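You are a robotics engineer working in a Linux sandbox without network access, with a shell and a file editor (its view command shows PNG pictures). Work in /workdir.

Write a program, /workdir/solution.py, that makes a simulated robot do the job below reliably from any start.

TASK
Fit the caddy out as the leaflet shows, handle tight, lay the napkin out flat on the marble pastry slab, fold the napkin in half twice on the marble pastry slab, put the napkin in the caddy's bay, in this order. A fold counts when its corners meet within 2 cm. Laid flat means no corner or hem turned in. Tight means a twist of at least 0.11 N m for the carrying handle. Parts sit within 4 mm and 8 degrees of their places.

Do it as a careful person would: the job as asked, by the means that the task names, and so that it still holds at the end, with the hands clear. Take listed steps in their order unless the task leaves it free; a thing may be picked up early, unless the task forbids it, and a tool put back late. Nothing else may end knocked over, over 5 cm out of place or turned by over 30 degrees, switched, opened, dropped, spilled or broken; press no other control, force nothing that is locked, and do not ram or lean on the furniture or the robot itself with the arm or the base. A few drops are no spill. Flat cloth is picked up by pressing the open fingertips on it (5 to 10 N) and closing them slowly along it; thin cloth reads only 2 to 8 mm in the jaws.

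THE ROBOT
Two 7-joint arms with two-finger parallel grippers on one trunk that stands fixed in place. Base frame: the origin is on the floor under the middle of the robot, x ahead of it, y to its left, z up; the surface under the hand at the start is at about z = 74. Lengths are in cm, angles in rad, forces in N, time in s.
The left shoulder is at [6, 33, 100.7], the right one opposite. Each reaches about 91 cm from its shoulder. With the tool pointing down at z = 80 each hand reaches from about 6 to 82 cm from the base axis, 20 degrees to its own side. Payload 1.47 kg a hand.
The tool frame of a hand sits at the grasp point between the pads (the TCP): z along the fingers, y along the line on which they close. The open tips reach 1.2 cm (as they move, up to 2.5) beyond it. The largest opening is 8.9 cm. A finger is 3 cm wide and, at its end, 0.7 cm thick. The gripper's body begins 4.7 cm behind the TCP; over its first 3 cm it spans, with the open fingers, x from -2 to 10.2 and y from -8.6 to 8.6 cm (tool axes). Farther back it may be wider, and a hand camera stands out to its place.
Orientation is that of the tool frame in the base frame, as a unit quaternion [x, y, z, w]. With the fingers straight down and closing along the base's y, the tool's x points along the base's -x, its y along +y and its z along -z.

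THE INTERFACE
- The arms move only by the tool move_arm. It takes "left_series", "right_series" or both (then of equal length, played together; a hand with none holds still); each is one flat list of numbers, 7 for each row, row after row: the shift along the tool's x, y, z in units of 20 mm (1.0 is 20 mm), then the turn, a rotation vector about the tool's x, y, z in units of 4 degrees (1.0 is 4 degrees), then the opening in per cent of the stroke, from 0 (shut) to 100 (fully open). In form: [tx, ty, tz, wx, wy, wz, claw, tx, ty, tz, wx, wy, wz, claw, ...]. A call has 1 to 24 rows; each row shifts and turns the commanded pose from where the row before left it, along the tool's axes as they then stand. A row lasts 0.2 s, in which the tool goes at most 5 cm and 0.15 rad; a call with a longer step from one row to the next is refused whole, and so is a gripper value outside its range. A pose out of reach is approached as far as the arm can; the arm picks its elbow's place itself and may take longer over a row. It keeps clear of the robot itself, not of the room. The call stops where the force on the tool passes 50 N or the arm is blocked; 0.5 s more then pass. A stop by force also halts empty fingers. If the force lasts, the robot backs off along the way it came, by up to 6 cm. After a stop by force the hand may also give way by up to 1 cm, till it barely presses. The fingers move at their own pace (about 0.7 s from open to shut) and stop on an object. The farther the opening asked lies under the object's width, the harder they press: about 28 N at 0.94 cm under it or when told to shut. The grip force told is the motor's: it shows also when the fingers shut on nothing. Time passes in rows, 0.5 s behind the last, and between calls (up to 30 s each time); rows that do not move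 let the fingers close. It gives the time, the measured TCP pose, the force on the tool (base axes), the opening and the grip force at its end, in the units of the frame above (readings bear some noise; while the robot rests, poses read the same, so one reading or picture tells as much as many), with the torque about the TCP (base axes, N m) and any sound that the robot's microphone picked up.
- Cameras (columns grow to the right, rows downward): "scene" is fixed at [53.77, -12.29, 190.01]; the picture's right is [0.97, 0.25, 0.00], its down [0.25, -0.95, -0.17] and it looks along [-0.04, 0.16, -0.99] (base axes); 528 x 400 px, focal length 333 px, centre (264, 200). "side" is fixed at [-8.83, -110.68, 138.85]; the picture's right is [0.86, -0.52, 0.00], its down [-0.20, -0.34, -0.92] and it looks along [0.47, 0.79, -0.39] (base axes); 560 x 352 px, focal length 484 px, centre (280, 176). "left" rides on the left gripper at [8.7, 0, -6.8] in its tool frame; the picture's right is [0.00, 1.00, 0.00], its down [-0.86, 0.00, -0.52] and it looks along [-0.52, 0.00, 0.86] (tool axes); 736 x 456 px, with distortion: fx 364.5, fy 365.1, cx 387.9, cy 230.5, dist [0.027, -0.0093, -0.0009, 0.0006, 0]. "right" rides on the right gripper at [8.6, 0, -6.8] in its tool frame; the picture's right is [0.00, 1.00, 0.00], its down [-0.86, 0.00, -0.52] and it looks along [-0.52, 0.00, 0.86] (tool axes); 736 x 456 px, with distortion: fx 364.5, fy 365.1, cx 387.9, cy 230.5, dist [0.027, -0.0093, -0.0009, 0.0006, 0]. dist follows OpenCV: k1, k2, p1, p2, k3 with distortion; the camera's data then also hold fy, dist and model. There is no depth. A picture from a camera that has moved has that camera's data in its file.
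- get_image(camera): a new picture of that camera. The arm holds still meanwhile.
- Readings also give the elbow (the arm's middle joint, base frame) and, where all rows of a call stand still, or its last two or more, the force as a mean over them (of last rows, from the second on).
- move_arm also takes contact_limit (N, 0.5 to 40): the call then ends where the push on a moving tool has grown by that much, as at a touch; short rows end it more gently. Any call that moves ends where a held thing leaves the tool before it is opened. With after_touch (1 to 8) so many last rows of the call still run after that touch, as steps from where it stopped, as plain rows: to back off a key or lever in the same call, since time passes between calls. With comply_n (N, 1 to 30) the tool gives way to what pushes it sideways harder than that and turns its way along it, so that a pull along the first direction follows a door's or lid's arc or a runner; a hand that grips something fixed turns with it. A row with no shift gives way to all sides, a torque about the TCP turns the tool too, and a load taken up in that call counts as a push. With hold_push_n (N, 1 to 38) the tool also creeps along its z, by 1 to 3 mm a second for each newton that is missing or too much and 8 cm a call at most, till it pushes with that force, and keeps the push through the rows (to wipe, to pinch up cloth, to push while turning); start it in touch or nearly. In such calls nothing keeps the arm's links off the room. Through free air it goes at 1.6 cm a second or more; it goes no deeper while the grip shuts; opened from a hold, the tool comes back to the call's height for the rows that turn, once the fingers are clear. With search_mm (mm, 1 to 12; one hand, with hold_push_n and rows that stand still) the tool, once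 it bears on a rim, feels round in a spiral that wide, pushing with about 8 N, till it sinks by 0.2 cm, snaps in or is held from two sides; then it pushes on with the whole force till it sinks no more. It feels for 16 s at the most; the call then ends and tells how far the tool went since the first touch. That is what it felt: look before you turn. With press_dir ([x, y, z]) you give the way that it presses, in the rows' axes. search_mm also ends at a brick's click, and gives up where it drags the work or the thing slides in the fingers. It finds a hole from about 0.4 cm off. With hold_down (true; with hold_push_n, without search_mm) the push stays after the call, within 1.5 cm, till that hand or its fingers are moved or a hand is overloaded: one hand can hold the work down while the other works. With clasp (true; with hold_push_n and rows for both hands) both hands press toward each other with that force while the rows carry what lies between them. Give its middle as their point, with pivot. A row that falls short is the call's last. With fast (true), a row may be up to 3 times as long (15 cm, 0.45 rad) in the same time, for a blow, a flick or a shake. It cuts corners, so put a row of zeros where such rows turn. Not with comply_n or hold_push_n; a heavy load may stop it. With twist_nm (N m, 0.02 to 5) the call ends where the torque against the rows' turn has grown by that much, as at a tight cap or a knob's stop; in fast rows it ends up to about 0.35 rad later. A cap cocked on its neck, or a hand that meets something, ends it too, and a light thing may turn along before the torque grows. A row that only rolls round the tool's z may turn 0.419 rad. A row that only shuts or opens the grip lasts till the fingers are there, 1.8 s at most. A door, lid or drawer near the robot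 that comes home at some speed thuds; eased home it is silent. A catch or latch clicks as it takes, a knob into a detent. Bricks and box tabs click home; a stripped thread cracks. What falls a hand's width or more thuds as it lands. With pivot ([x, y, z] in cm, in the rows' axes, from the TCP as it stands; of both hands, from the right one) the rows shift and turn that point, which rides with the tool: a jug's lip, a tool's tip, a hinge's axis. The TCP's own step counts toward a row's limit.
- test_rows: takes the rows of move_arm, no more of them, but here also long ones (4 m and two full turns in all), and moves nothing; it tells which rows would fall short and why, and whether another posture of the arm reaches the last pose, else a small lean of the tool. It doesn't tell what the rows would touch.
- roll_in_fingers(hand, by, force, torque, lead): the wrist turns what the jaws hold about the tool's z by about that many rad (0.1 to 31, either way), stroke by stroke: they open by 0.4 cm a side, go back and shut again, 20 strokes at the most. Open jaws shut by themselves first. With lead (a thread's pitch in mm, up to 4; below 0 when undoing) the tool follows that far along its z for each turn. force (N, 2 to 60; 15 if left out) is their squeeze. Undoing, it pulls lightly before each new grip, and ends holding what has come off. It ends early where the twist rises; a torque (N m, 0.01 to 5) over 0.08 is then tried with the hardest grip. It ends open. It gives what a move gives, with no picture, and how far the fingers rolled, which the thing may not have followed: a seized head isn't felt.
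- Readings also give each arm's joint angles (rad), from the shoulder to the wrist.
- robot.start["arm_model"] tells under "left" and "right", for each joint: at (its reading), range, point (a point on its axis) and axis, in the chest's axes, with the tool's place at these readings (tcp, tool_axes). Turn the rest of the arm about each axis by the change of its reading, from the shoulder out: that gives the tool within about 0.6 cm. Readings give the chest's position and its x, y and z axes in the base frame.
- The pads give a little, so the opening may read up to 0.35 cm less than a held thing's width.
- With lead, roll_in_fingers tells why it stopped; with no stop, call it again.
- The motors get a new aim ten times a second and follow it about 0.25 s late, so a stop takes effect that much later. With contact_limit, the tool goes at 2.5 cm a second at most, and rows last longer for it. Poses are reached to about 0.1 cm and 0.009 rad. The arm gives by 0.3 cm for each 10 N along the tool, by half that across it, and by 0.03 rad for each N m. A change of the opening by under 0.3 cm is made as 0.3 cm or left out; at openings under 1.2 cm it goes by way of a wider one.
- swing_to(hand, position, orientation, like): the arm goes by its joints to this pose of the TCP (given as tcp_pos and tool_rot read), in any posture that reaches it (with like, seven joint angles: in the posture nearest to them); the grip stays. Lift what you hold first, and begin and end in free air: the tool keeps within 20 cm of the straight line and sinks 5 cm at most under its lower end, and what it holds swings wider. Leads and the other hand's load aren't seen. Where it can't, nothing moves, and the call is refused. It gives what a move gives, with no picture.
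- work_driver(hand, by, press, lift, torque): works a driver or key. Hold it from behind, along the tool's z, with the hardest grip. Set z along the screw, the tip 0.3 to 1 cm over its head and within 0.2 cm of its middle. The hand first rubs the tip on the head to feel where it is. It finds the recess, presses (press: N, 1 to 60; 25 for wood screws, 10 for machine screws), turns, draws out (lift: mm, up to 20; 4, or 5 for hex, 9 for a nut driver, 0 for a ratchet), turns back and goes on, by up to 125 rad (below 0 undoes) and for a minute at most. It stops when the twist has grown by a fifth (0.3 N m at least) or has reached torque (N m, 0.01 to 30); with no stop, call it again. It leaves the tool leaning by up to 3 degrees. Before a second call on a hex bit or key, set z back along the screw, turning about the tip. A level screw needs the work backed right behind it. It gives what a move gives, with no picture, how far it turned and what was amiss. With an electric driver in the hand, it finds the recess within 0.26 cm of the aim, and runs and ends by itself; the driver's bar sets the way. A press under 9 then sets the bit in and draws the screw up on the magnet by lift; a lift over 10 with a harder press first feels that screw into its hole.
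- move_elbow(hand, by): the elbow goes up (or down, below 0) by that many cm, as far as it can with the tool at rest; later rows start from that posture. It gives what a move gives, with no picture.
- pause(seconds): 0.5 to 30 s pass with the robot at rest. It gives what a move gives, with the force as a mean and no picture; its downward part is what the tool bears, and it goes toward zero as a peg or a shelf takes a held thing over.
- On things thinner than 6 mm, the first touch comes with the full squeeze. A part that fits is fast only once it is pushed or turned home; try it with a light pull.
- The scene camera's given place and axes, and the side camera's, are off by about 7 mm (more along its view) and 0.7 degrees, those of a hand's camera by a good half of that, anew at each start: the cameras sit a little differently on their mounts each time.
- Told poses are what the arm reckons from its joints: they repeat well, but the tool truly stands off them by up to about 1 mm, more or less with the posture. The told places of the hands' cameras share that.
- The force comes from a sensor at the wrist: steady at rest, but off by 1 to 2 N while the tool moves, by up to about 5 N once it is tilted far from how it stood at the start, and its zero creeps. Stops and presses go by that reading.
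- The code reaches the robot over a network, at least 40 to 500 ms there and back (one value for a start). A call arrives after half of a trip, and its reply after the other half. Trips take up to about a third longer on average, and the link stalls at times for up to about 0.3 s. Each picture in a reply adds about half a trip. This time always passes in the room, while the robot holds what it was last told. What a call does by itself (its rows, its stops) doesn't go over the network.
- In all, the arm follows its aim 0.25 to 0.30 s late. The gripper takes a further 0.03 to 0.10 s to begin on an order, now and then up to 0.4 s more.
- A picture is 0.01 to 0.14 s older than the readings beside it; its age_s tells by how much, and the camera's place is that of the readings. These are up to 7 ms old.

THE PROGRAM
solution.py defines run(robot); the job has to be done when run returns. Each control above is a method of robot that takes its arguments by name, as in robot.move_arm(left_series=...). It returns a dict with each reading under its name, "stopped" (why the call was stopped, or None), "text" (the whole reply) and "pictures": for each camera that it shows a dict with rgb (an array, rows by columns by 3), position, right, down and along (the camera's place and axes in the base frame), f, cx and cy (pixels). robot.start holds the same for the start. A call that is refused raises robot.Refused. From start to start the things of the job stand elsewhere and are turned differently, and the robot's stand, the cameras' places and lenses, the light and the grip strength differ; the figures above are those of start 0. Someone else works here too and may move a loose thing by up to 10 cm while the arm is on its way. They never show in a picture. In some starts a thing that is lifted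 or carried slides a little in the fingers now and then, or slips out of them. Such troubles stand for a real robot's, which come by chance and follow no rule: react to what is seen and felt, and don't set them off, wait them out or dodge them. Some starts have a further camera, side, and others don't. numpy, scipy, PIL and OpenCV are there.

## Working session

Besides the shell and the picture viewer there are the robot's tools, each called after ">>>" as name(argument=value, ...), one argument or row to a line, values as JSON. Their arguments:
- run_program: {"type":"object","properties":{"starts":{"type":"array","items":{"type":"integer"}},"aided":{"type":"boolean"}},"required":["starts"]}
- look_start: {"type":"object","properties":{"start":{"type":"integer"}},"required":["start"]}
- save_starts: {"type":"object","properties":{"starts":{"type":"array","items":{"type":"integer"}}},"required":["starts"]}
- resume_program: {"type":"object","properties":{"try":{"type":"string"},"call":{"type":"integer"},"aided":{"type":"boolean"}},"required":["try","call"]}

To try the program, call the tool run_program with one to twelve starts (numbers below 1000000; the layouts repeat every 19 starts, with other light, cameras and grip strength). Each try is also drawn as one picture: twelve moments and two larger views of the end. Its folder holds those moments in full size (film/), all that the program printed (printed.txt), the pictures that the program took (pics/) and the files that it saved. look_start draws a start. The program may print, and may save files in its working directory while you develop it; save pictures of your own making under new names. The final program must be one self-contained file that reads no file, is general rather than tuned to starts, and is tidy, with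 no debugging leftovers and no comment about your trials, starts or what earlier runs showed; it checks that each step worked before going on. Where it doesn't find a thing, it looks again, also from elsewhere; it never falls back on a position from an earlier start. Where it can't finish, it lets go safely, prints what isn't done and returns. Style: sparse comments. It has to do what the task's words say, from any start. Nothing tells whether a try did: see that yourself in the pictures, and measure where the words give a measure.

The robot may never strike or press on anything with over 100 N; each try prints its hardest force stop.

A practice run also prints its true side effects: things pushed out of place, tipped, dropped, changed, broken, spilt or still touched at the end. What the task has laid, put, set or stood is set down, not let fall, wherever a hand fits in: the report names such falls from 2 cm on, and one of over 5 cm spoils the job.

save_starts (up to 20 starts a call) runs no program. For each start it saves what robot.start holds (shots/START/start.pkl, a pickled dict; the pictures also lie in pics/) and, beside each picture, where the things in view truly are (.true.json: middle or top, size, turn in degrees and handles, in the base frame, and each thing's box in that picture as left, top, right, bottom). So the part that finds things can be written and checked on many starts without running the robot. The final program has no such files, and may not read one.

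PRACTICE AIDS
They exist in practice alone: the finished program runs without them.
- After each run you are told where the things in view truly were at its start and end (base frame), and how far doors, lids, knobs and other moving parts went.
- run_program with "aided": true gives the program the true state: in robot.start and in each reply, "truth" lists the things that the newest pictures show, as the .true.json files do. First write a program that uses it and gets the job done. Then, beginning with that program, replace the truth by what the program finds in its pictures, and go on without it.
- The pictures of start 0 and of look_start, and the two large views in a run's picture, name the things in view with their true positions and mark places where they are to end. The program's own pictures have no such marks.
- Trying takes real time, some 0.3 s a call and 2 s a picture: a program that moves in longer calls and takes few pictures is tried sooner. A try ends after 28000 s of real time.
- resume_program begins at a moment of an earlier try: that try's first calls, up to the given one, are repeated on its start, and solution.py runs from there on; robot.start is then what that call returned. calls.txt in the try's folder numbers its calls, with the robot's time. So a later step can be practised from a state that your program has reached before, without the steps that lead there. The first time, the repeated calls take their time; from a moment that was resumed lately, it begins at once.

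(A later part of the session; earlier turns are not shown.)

View /tmp/a.png

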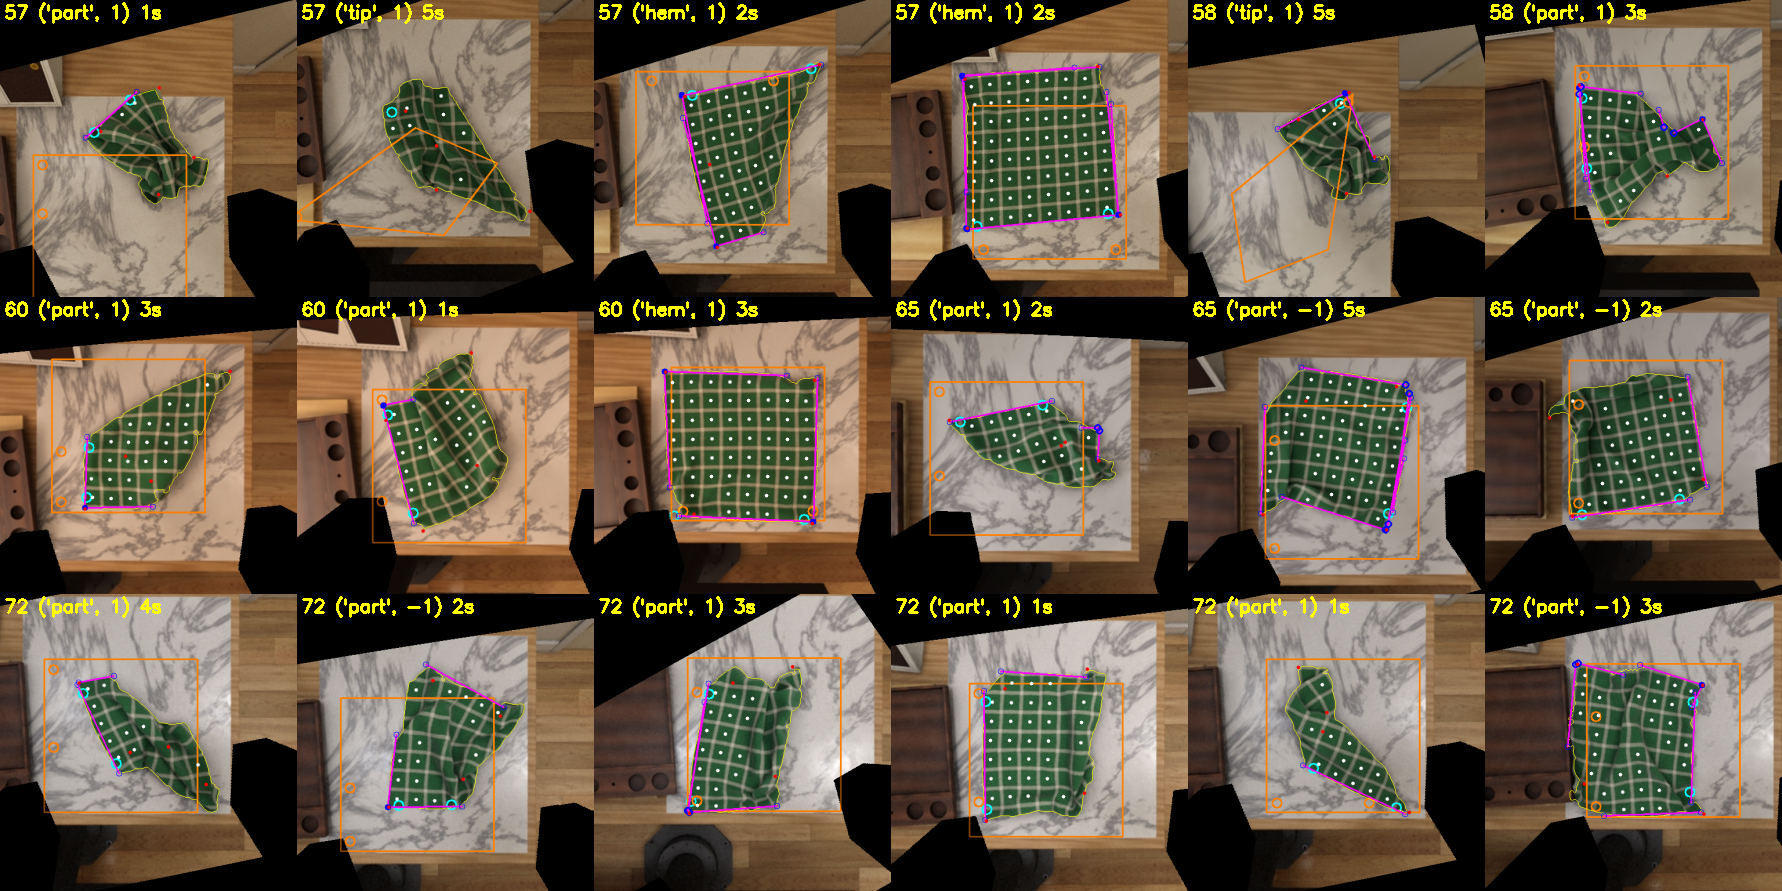

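>>> run_program(
  starts=[57,58,59,60,61,64,66,67,68,69,71,72],
  aided=true,
)

```text
start 57: the program ran to its end; ended at 698 s after 306 calls; force stops 0; side effects: none; picture: runs/044_start57/film.png
truly, at the start (base frame, cm): table caddy middle [49.7, 17.4, 75.9], turned -173.0 degrees; salt shaker middle [47.1, 45.4, 78.3], turned 26.0 degrees; pepper shaker middle [29.7, 27.0, 78.3], turned -6.0 degrees; toothpick holder middle [54.3, 36.6, 78.1], turned -55.0 degrees; mustard pot middle [40.3, 42.1, 77.1], turned 21.0 degrees; mustard pot lid middle [48.0, 36.5, 76.3], turned -90.0 degrees; carrying handle middle [54.0, 42.7, 81.1], turned -90.0 degrees; napkin middle [59.7, -26.4, 75.8], its own corners [[60.0, -35.2, 74.1], [51.9, -27.5, 74.2], [65.6, -15.0, 74.1], [74.9, -27.7, 74.1]], 31% lying open; marble pastry slab top [49.5, -19.5, 74.0], turned 90.0 degrees; caddy's bay top [49.3, 20.3, 75.6], turned -173.0 degrees; small maple board middle [43.5, 25.5, 74.5], turned -90.0 degrees; handle block middle [54.0, 42.7, 75.8], turned -90.0 degrees; caddy leaflet middle [80.1, 14.1, 87.3], turned -89.0 degrees
truly, at the end (base frame, cm): table caddy middle [49.7, 17.4, 75.9], turned -173.0 degrees; salt shaker middle [47.1, 45.4, 78.3], turned 26.0 degrees; pepper shaker middle [29.7, 27.0, 78.3], turned -6.0 degrees; toothpick holder middle [54.3, 36.6, 78.1], turned -55.0 degrees; mustard pot middle [40.3, 42.1, 77.1], turned 21.0 degrees; mustard pot lid middle [48.0, 36.5, 76.3], turned -90.0 degrees; carrying handle middle [54.0, 42.7, 81.1], turned -90.0 degrees; napkin middle [44.3, -18.6, 74.2], its own corners [[60.4, -2.2, 74.1], [60.8, -34.3, 75.3], [27.9, -35.4, 74.1], [27.9, -2.2, 74.2]], 96% lying open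; marble pastry slab top [49.5, -19.5, 74.0], turned 90.0 degrees; caddy's bay top [49.3, 20.3, 75.6], turned -173.0 degrees; caddy leaflet middle [80.1, 14.1, 87.3], turned -89.0 degrees; small maple board middle [43.5, 25.5, 74.5], turned -90.0 degrees

start 58: the program ran to its end; ended at 689 s after 265 calls; force stops 0; side effects: none; picture: runs/044_start58/film.png
truly, at the start (base frame, cm): table caddy middle [45.3, 9.7, 75.9], turned 100.0 degrees; salt shaker middle [32.1, 31.8, 78.3], turned -94.0 degrees; pepper shaker middle [45.2, 40.8, 78.3], turned -84.0 degrees; toothpick holder middle [46.7, 32.3, 78.1], turned -175.0 degrees; mustard pot middle [39.0, 41.3, 77.1], turned 57.0 degrees; mustard pot lid middle [52.0, 31.1, 76.3], turned -105.0 degrees; carrying handle middle [54.0, 37.1, 81.1], turned -94.0 degrees; napkin middle [63.1, -35.7, 76.1], its own corners [[63.4, -43.3, 74.1], [55.5, -37.3, 74.1], [71.4, -27.0, 74.1], [77.2, -37.8, 74.1]], 26% lying open; marble pastry slab top [49.5, -24.5, 74.0], turned 90.0 degrees; caddy's bay top [48.1, 10.2, 75.6], turned 100.0 degrees; small maple board middle [42.4, 20.6, 74.5], turned -94.0 degrees; handle block middle [54.0, 37.1, 75.8], turned -94.0 degrees; caddy leaflet middle [78.8, 20.1, 87.3], turned -83.0 degrees
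truly, at the end (base frame, cm): table caddy middle [45.3, 9.7, 75.9], turned 100.0 degrees; salt shaker middle [32.1, 31.8, 78.3], turned -94.0 degrees; pepper shaker middle [45.2, 40.8, 78.3], turned -84.0 degrees; toothpick holder middle [46.7, 32.3, 78.1], turned -175.0 degrees; mustard pot middle [39.0, 41.3, 77.1], turned 57.0 degrees; mustard pot lid middle [52.0, 31.1, 76.3], turned -105.0 degrees; carrying handle middle [54.0, 37.1, 81.1], turned -94.0 degrees; napkin middle [45.3, -26.7, 74.1], its own corners [[29.1, -43.6, 74.1], [29.2, -10.6, 74.1], [61.9, -10.3, 74.1], [60.3, -41.9, 75.8]], 98% lying open; marble pastry slab top [49.5, -24.5, 74.0], turned 90.0 degrees; caddy's bay top [48.1, 10.2, 75.6], turned 100.0 degrees; caddy leaflet middle [78.8, 20.1, 87.3], turned -83.0 degrees; small maple board middle [42.4, 20.6, 74.5], turned -94.0 degrees

start 59: the program ran to its end; ended at 777 s after 311 calls; force stops 0; side effects: none; picture: runs/044_start59/film.png
truly, at the start (base frame, cm): table caddy middle [38.6, 17.5, 75.9], turned -87.0 degrees; salt shaker middle [24.8, 35.7, 78.3], turned 18.0 degrees; pepper shaker middle [26.4, 41.9, 78.3], turned -87.0 degrees; toothpick holder middle [34.2, 35.3, 78.1], turned -87.0 degrees; mustard pot middle [36.2, 44.1, 77.1], turned 36.0 degrees; mustard pot lid middle [49.3, 35.9, 76.3], turned -53.0 degrees; carrying handle middle [47.9, 42.6, 81.1], turned -87.0 degrees; napkin middle [60.8, -27.5, 75.7], its own corners [[59.4, -35.6, 74.1], [52.7, -26.3, 74.2], [69.6, -19.2, 74.1], [72.1, -32.3, 74.1]], 26% lying open; marble pastry slab top [44.5, -19.5, 74.0], turned 90.0 degrees; caddy's bay top [35.7, 17.3, 75.6], turned -87.0 degrees; small maple board middle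 [38.2, 25.0, 74.5], turned -87.0 degrees; handle block middle [47.9, 42.6, 75.8], turned -87.0 degrees; caddy leaflet middle [73.3, 16.3, 87.3], turned -105.0 degrees
truly, at the end (base frame, cm): table caddy middle [38.6, 17.5, 75.9], turned -87.0 degrees; salt shaker middle [24.8, 35.7, 78.3], turned 18.0 degrees; pepper shaker middle [26.4, 41.9, 78.3], turned -87.0 degrees; toothpick holder middle [34.2, 35.3, 78.1], turned -87.0 degrees; mustard pot middle [36.2, 44.1, 77.1], turned 36.0 degrees; mustard pot lid middle [49.3, 35.9, 76.3], turned -53.0 degrees; carrying handle middle [47.9, 42.6, 81.1], turned -87.0 degrees; napkin middle [47.7, -21.1, 74.1], its own corners [[30.7, -5.1, 74.1], [34.3, -36.2, 74.1], [59.2, -37.2, 74.2], [58.0, -4.5, 74.9]], 90% lying open; marble pastry slab top [44.5, -19.5, 74.0], turned 90.0 degrees; caddy's bay top [35.7, 17.3, 75.6], turned -87.0 degrees; caddy leaflet middle [73.3, 16.3, 87.3], turned -105.0 degrees; small maple board middle [38.2, 25.0, 74.5], turned -87.0 degrees

start 60: the program ran to its end; ended at 637 s after 298 calls; force stops 0; side effects: none; picture: runs/044_start60/film.png
truly, at the start (base frame, cm): table caddy middle [44.6, 7.5, 75.9], turned -173.0 degrees; salt shaker middle [35.9, 26.7, 78.3], turned -89.0 degrees; pepper shaker middle [37.4, 34.9, 78.3], turned -154.0 degrees; toothpick holder middle [43.4, 26.8, 78.1], turned -89.0 degrees; mustard pot middle [46.6, 35.6, 77.1], turned -142.0 degrees; mustard pot lid middle [51.4, 27.4, 76.3], turned -89.0 degrees; carrying handle middle [57.3, 33.7, 81.1], turned -89.0 degrees; napkin middle [66.4, -34.7, 75.9], its own corners [[65.9, -43.1, 74.1], [58.6, -34.5, 74.2], [72.8, -24.7, 74.1], [80.9, -35.9, 74.1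]], 26% lying open; marble pastry slab top [54.5, -29.5, 74.0], turned 90.0 degrees; caddy's bay top [44.2, 10.4, 75.6], turned -173.0 degrees; small maple board middle [47.1, 16.4, 74.5], turned -89.0 degrees; handle block middle [57.3, 33.7, 75.8], turned -89.0 degrees; caddy leaflet middle [83.5, 3.3, 87.3], turned -93.0 degrees
truly, at the end (base frame, cm): table caddy middle [44.6, 7.5, 75.9], turned -173.0 degrees; salt shaker middle [35.9, 26.7, 78.3], turned -89.0 degrees; pepper shaker middle [37.4, 34.9, 78.3], turned -154.0 degrees; toothpick holder middle [43.4, 26.8, 78.1], turned -89.0 degrees; mustard pot middle [46.6, 35.6, 77.1], turned -142.0 degrees; mustard pot lid middle [51.4, 27.4, 76.3], turned -89.0 degrees; carrying handle middle [57.3, 33.7, 81.1], turned -89.0 degrees; napkin middle [63.5, -35.1, 75.0], its own corners [[58.7, -42.2, 74.1], [57.9, -20.0, 75.5], [50.9, -27.2, 74.1], [66.0, -39.9, 74.2]], 38% lying open; marble pastry slab top [54.5, -29.5, 74.0], turned 90.0 degrees; caddy's bay top [44.2, 10.4, 75.6], turned -173.0 degrees; handle block middle [57.3, 33.7, 75.8], turned -89.0 degrees; small maple board middle [47.1, 16.4, 74.5], turned -89.0 degrees

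start 61: the program ran to its end; ended at 600 s after 292 calls; force stops 0; side effects: none; picture: runs/044_start61/film.png
truly, at the start (base frame, cm): table caddy middle [51.3, 6.4, 75.9], turned 1.0 degrees; salt shaker middle [36.4, 23.4, 78.3], turned 92.0 degrees; pepper shaker middle [34.2, 33.6, 78.3], turned 35.0 degrees; toothpick holder middle [48.7, 25.4, 78.1], turned 178.0 degrees; mustard pot middle [46.4, 34.8, 77.1], turned -83.0 degrees; mustard pot lid middle [59.8, 28.1, 76.3], turned 64.0 degrees; carrying handle middle [58.9, 36.1, 81.1], turned -83.0 degrees; napkin middle [68.9, -39.2, 75.9], its own corners [[66.8, -46.8, 74.1], [61.4, -36.4, 74.1], [77.5, -31.9, 74.1], [82.5, -45.1, 74.1]], 27% lying open; marble pastry slab top [54.5, -29.5, 74.0], turned 90.0 degrees; caddy's bay top [51.4, 3.5, 75.6], turned 1.0 degrees; small maple board middle [50.7, 17.7, 74.5], turned -83.0 degrees
truly, at the end (base frame, cm): table caddy middle [51.3, 6.4, 75.9], turned 1.0 degrees; salt shaker middle [36.4, 23.4, 78.3], turned 92.0 degrees; pepper shaker middle [34.2, 33.6, 78.3], turned 35.0 degrees; toothpick holder middle [48.7, 25.4, 78.1], turned 178.0 degrees; mustard pot middle [46.4, 34.8, 77.1], turned -83.0 degrees; mustard pot lid middle [59.8, 28.1, 76.3], turned 64.0 degrees; carrying handle middle [58.9, 36.1, 81.1], turned -83.0 degrees; napkin middle [63.0, -32.4, 74.9], its own corners [[64.4, -14.2, 74.1], [81.1, -38.5, 76.5], [56.3, -28.4, 76.0], [49.9, -24.5, 74.2]], 56% lying open; marble pastry slab top [54.5, -29.5, 74.0], turned 90.0 degrees; caddy's bay top [51.4, 3.5, 75.6], turned 1.0 degrees; handle block middle [58.9, 36.1, 75.8], turned -83.0 degrees; small maple board middle [50.7, 17.7, 74.5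], turned -83.0 degrees

start 64: the program ran to its end; ended at 742 s after 308 calls; force stops 0; side effects: none; picture: runs/044_start64/film.png
truly, at the start (base frame, cm): table caddy middle [47.2, 14.4, 75.9], turned -84.0 degrees; salt shaker middle [34.3, 31.0, 78.3], turned -84.0 degrees; pepper shaker middle [30.7, 39.8, 78.3], turned -6.0 degrees; toothpick holder middle [41.7, 31.9, 78.1], turned -84.0 degrees; mustard pot middle [39.7, 43.3, 76.8], turned -59.0 degrees; mustard pot lid middle [47.3, 32.2, 76.3], turned 81.0 degrees; carrying handle middle [54.9, 40.1, 81.1], turned -84.0 degrees; napkin middle [62.0, -26.4, 75.8], its own corners [[63.5, -34.1, 74.1], [54.9, -27.7, 74.2], [68.2, -15.8, 74.1], [76.1, -28.1, 74.1]], 28% lying open; marble pastry slab top [49.5, -24.5, 74.0], turned 90.0 degrees; caddy's bay top [44.4, 14.1, 75.6], turned -84.0 degrees; handle block middle [54.9, 40.1, 75.8], turned -84.0 degrees; small maple board middle [46.4, 21.8, 74.5], turned -84.0 degrees; caddy leaflet middle [78.4, 22.2, 87.3], turned -91.0 degrees
truly, at the end (base frame, cm): table caddy middle [47.2, 14.4, 75.9], turned -84.0 degrees; salt shaker middle [34.3, 31.0, 78.3], turned -84.0 degrees; pepper shaker middle [30.7, 39.8, 78.3], turned -6.0 degrees; toothpick holder middle [41.7, 31.9, 78.1], turned -84.0 degrees; mustard pot middle [39.7, 43.3, 76.8], turned -59.0 degrees; mustard pot lid middle [47.3, 32.2, 76.3], turned 81.0 degrees; carrying handle middle [54.9, 40.1, 81.1], turned -84.0 degrees; napkin middle [52.3, -29.8, 75.3], its own corners [[68.4, -40.9, 74.5], [48.7, -17.4, 76.1], [41.4, -17.9, 75.2], [50.1, -27.9, 74.8]], 34% lying open; marble pastry slab top [49.5, -24.5, 74.0], turned 90.0 degrees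; caddy's bay top [44.4, 14.1, 75.6], turned -84.0 degrees; handle block middle [54.9, 40.1, 75.8], turned -84.0 degrees; small maple board middle [46.4, 21.8, 74.5], turned -84.0 degrees

start 66: the program ran to its end; ended at 818 s after 328 calls; force stops 0; side effects: none; picture: runs/044_start66/film.png
truly, at the start (base frame, cm): table caddy middle [35.1, 9.3, 75.9], turned 0.0 degrees; salt shaker middle [25.7, 36.2, 78.3], turned -76.0 degrees; pepper shaker middle [42.1, 40.8, 78.3], turned 6.0 degrees; toothpick holder middle [34.5, 30.5, 78.1], turned 94.0 degrees; mustard pot middle [35.6, 40.7, 77.1], turned -106.0 degrees; mustard pot lid middle [45.7, 31.7, 76.3], turned 170.0 degrees; carrying handle middle [47.3, 38.5, 81.1], turned -92.0 degrees; napkin middle [63.8, -27.5, 76.0], its own corners [[59.7, -34.3, 74.1], [55.5, -25.1, 74.1], [72.1, -19.6, 74.1], [77.9, -32.3, 74.1]], 27% lying open; marble pastry slab top [44.5, -24.5, 74.0], turned 90.0 degrees; caddy's bay top [35.2, 6.4, 75.6], turned 0.0 degrees; small maple board middle [36.3, 21.6, 74.5], turned -92.0 degrees; handle block middle [47.3, 38.5, 75.8], turned -92.0 degrees; caddy leaflet middle [69.4, 9.3, 87.3], turned -88.0 degrees
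truly, at the end (base frame, cm): table caddy middle [35.1, 9.3, 75.9], turned 0.0 degrees; salt shaker middle [25.7, 36.2, 78.3], turned -76.0 degrees; pepper shaker middle [42.1, 40.8, 78.3], turned 6.0 degrees; toothpick holder middle [34.5, 30.5, 78.1], turned 94.0 degrees; mustard pot middle [35.6, 40.7, 77.1], turned -106.0 degrees; mustard pot lid middle [45.7, 31.7, 76.3], turned 170.0 degrees; carrying handle middle [47.3, 38.5, 81.1], turned -92.0 degrees; napkin middle [48.6, -28.8, 75.1], its own corners [[47.7, -19.4, 74.1], [49.2, -18.0, 74.1], [64.6, -38.8, 75.3], [43.1, -21.3, 77.6]], 31% lying open; marble pastry slab top [44.5, -24.5, 74.0], turned 90.0 degrees; caddy's bay top [35.2, 6.4, 75.6], turned 0.0 degrees; handle block middle [47.3, 38.5, 75.8], turned -92.0 degrees; small maple board middle [36.3, 21.6, 74.5], turned -92.0 degrees

start 67: the program ran to its end; ended at 595 s after 285 calls; force stops 0; side effects: none; picture: runs/044_start67/film.png
truly, at the start (base frame, cm): table caddy middle [44.9, 5.1, 75.9], turned 20.0 degrees; salt shaker middle [31.3, 25.6, 78.3], turned -162.0 degrees; pepper shaker middle [57.3, 27.7, 78.3], turned -134.0 degrees; toothpick holder middle [41.1, 28.5, 78.1], turned -86.0 degrees; mustard pot middle [32.0, 35.7, 77.1], turned 109.0 degrees; mustard pot lid middle [49.0, 29.6, 76.3], turned -86.0 degrees; carrying handle middle [54.6, 36.3, 81.1], turned -86.0 degrees; napkin middle [57.7, -35.4, 76.2], its own corners [[54.6, -42.1, 74.1], [51.0, -31.8, 74.1], [68.0, -31.4, 74.1], [69.6, -43.5, 74.1]], 27% lying open; marble pastry slab top [49.5, -29.5, 74.0], turned 90.0 degrees; caddy's bay top [45.9, 2.3, 75.6], turned 20.0 degrees; small maple board middle [45.4,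 18.3, 74.5], turned -86.0 degrees; handle block middle [54.6, 36.3, 75.8], turned -86.0 degrees
truly, at the end (base frame, cm): table caddy middle [44.9, 5.1, 75.9], turned 20.0 degrees; salt shaker middle [31.3, 25.6, 78.3], turned -162.0 degrees; pepper shaker middle [57.3, 27.7, 78.3], turned -134.0 degrees; toothpick holder middle [41.1, 28.5, 78.1], turned -86.0 degrees; mustard pot middle [32.0, 35.7, 77.1], turned 109.0 degrees; mustard pot lid middle [49.0, 29.6, 76.3], turned -86.0 degrees; carrying handle middle [54.6, 36.3, 81.1], turned -86.0 degrees; napkin middle [35.2, -24.4, 74.3], its own corners [[26.5, -17.3, 74.1], [26.5, -17.0, 75.0], [27.4, -18.1, 75.7], [26.4, -18.4, 74.3]], 26% lying open; marble pastry slab top [49.5, -29.5, 74.0], turned 90.0 degrees; caddy's bay top [45.9, 2.3, 75.6], turned 20.0 degrees; handle block middle [54.6, 36.3, 75.8], turned -86.0 degrees; small maple board middle [45.4, 18.3, 74.5], turned -86.0 degrees

start 68: the program ran to its end; ended at 644 s after 282 calls; force stops 0; side effects: none; picture: runs/044_start68/film.png
truly, at the start (base frame, cm): table caddy middle [48.3, 10.0, 75.9], turned -94.0 degrees; salt shaker middle [35.5, 30.5, 78.3], turned -22.0 degrees; pepper shaker middle [40.8, 35.9, 78.3], turned -22.0 degrees; toothpick holder middle [46.0, 28.2, 78.1], turned -94.0 degrees; mustard pot middle [49.4, 36.4, 77.1], turned 69.0 degrees; mustard pot lid middle [54.0, 28.2, 76.3], turned -94.0 degrees; carrying handle middle [60.4, 34.0, 81.1], turned -94.0 degrees; napkin middle [64.8, -32.9, 76.1], its own corners [[60.6, -39.6, 74.1], [58.1, -28.6, 74.2], [75.1, -28.2, 74.1], [74.3, -43.3, 74.1]], 26% lying open; marble pastry slab top [54.5, -29.5, 74.0], turned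 90.0 degrees; caddy's bay top [45.4, 10.2, 75.6], turned -94.0 degrees; small maple board middle [48.8, 17.5, 74.5], turned -94.0 degrees; handle block middle [60.4, 34.0, 75.8], turned -94.0 degrees; caddy leaflet middle [82.3, 6.8, 87.3], turned -102.0 degrees
truly, at the end (base frame, cm): table caddy middle [48.3, 10.0, 75.9], turned -94.0 degrees; salt shaker middle [35.5, 30.5, 78.3], turned -22.0 degrees; pepper shaker middle [40.8, 35.9, 78.3], turned -22.0 degrees; toothpick holder middle [46.0, 28.2, 78.1], turned -94.0 degrees; mustard pot middle [49.4, 36.4, 77.1], turned 69.0 degrees; mustard pot lid middle [54.0, 28.2, 76.3], turned -94.0 degrees; carrying handle middle [60.4, 34.0, 81.1], turned -94.0 degrees; napkin middle [48.7, -26.6, 74.1], its own corners [[64.3, -44.0, 74.7], [64.2, -12.5, 74.1], [33.1, -9.2, 75.2], [31.6, -41.3, 74.1]], 98% lying open; marble pastry slab top [54.5, -29.5, 74.0], turned 90.0 degrees; caddy's bay top [45.4, 10.2, 75.6], turned -94.0 degrees; small maple board middle [48.8, 17.5, 74.5], turned -94.0 degrees

start 69: the program ran to its end; ended at 588 s after 298 calls; force stops 0; side effects: none; picture: runs/044_start69/film.png
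truly, at the start (base frame, cm): table caddy middle [40.6, 22.9, 75.9], turned -80.0 degrees; salt shaker middle [41.0, 47.6, 78.3], turned 129.0 degrees; pepper shaker middle [24.9, 47.6, 78.3], turned -71.0 degrees; toothpick holder middle [35.7, 40.3, 78.1], turned 139.0 degrees; mustard pot middle [34.4, 47.2, 77.1], turned -80.0 degrees; mustard pot lid middle [41.9, 41.8, 76.3], turned -80.0 degrees; carrying handle middle [46.8, 49.0, 81.1], turned -80.0 degrees; napkin middle [61.8, -22.1, 75.9], its own corners [[59.6, -30.0, 74.1], [53.8, -21.3, 74.1], [71.2, -15.5, 74.1], [76.1, -23.8, 74.1]], 26% lying open; marble pastry slab top [44.5, -14.5, 74.0], turned 90.0 degrees; caddy's bay top [37.8, 22.4, 75.6], turned -80.0 degrees; small maple board middle [39.3, 30.2, 74.5], turned -80.0 degrees; handle block middle [46.8, 49.0, 75.8], turned -80.0 degrees; caddy leaflet middle [74.6, 29.6, 87.3], turned -76.0 degrees
truly, at the end (base frame, cm): table caddy middle [40.6, 22.9, 75.9], turned -80.0 degrees; salt shaker middle [41.0, 47.6, 78.3], turned 129.0 degrees; pepper shaker middle [24.9, 47.6, 78.3], turned -71.0 degrees; toothpick holder middle [35.7, 40.3, 78.1], turned 139.0 degrees; mustard pot middle [34.4, 47.2, 77.1], turned -80.0 degrees; mustard pot lid middle [41.9, 41.8, 76.3], turned -80.0 degrees; carrying handle middle [46.8, 49.0, 81.1], turned -80.0 degrees; napkin middle [44.4, -11.6, 74.1], its own corners [[28.1, -28.4, 74.2], [59.2, -25.5, 74.1], [60.0, 5.0, 74.1], [29.1, 4.3, 74.1]], 96% lying open; marble pastry slab top [44.5, -14.5, 74.0], turned 90.0 degrees; caddy's bay top [37.8, 22.4, 75.6], turned -80.0 degrees; caddy leaflet middle [74.6, 29.6, 87.3], turned -76.0 degrees; small maple board middle [39.3, 30.2, 74.5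], turned -80.0 degrees

start 71: the program ran to its end; ended at 707 s after 327 calls; force stops 0; side effects: none; picture: runs/044_start71/film.png
truly, at the start (base frame, cm): table caddy middle [38.6, 19.2, 75.9], turned 13.0 degrees; salt shaker middle [38.2, 49.7, 78.3], turned 101.0 degrees; pepper shaker middle [24.3, 47.6, 78.3], turned 57.0 degrees; toothpick holder middle [50.0, 40.3, 78.1], turned 29.0 degrees; mustard pot middle [31.2, 48.4, 77.1], turned -142.0 degrees; mustard pot lid middle [43.0, 41.5, 76.3], turned -90.0 degrees; carrying handle middle [49.0, 47.7, 81.1], turned -90.0 degrees; napkin middle [55.6, -21.2, 76.0], its own corners [[53.0, -27.9, 74.1], [48.3, -19.3, 74.1], [66.0, -17.5, 74.1], [64.4, -31.9, 74.1]], 28% lying open; marble pastry slab top [44.5, -14.5, 74.0], turned 90.0 degrees; caddy's bay top [39.3, 16.4, 75.6], turned 13.0 degrees; small maple board middle [38.5, 30.5, 74.5], turned -90.0 degrees; caddy leaflet middle [67.1, 25.3, 87.3], turned -92.0 degrees; handle block middle [49.0, 47.7, 75.8], turned -90.0 degrees
truly, at the end (base frame, cm): table caddy middle [38.6, 19.2, 75.9], turned 13.0 degrees; salt shaker middle [38.2, 49.7, 78.3], turned 101.0 degrees; pepper shaker middle [24.3, 47.6, 78.3], turned 57.0 degrees; toothpick holder middle [50.0, 40.3, 78.1], turned 29.0 degrees; mustard pot middle [31.2, 48.4, 77.1], turned -142.0 degrees; mustard pot lid middle [43.0, 41.5, 76.3], turned -90.0 degrees; carrying handle middle [49.0, 47.7, 81.1], turned -90.0 degrees; napkin middle [47.7, -18.2, 74.1], its own corners [[63.5, -0.7, 74.1], [64.9, -33.4, 74.1], [32.3, -35.1, 74.1], [30.2, -2.8, 74.3]], 97% lying open; marble pastry slab top [44.5, -14.5, 74.0], turned 90.0 degrees;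 caddy's bay top [39.3, 16.4, 75.6], turned 13.0 degrees; small maple board middle [38.5, 30.5, 74.5], turned -90.0 degrees

start 72: the program ran to its end; ended at 613 s after 283 calls; force stops 0; side effects: none; picture: runs/044_start72/film.png
truly, at the start (base frame, cm): table caddy middle [53.6, 9.5, 75.9], turned 94.0 degrees; salt shaker middle [47.3, 39.7, 78.3], turned -95.0 degrees; pepper shaker middle [66.3, 31.5, 78.3], turned 93.0 degrees; toothpick holder middle [53.0, 27.4, 78.1], turned 171.0 degrees; mustard pot middle [54.8, 40.1, 77.1], turned -76.0 degrees; mustard pot lid middle [58.0, 32.4, 76.3], turned -89.0 degrees; carrying handle middle [63.8, 38.7, 81.1], turned -89.0 degrees; napkin middle [72.0, -31.6, 76.1], its own corners [[70.2, -39.1, 74.1], [64.5, -30.5, 74.2], [80.4, -25.0, 74.1], [83.6, -37.1, 74.1]], 27% lying open; marble pastry slab top [59.5, -24.5, 74.0], turned 90.0 degrees; caddy's bay top [56.4, 9.6, 75.6], turned 94.0 degrees; small maple board middle [53.8, 21.3, 74.5], turned -89.0 degrees; handle block middle [63.8, 38.7, 75.8], turned -89.0 degrees
truly, at the end (base frame, cm): table caddy middle [53.6, 9.5, 75.9], turned 94.0 degrees; salt shaker middle [47.3, 39.7, 78.3], turned -95.0 degrees; pepper shaker middle [66.3, 31.5, 78.3], turned 93.0 degrees; toothpick holder middle [53.0, 27.4, 78.1], turned 171.0 degrees; mustard pot middle [54.8, 40.1, 77.1], turned -76.0 degrees; mustard pot lid middle [58.0, 32.4, 76.3], turned -89.0 degrees; carrying handle middle [63.8, 38.7, 81.1], turned -89.0 degrees; napkin middle [53.6, -24.4, 74.1], its own corners [[37.0, -7.9, 74.1], [37.2, -40.1, 74.1], [70.2, -40.9, 74.1], [70.0, -8.9, 74.1]], 98% lying open; marble pastry slab top [59.5, -24.5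, 74.0], turned 90.0 degrees; caddy's bay top [56.4, 9.6, 75.6], turned 94.0 degrees; small maple board middle [53.8, 21.3, 74.5], turned -89.0 degrees; caddy leaflet middle [83.3, 23.7, 87.3], turned -96.0 degrees
```

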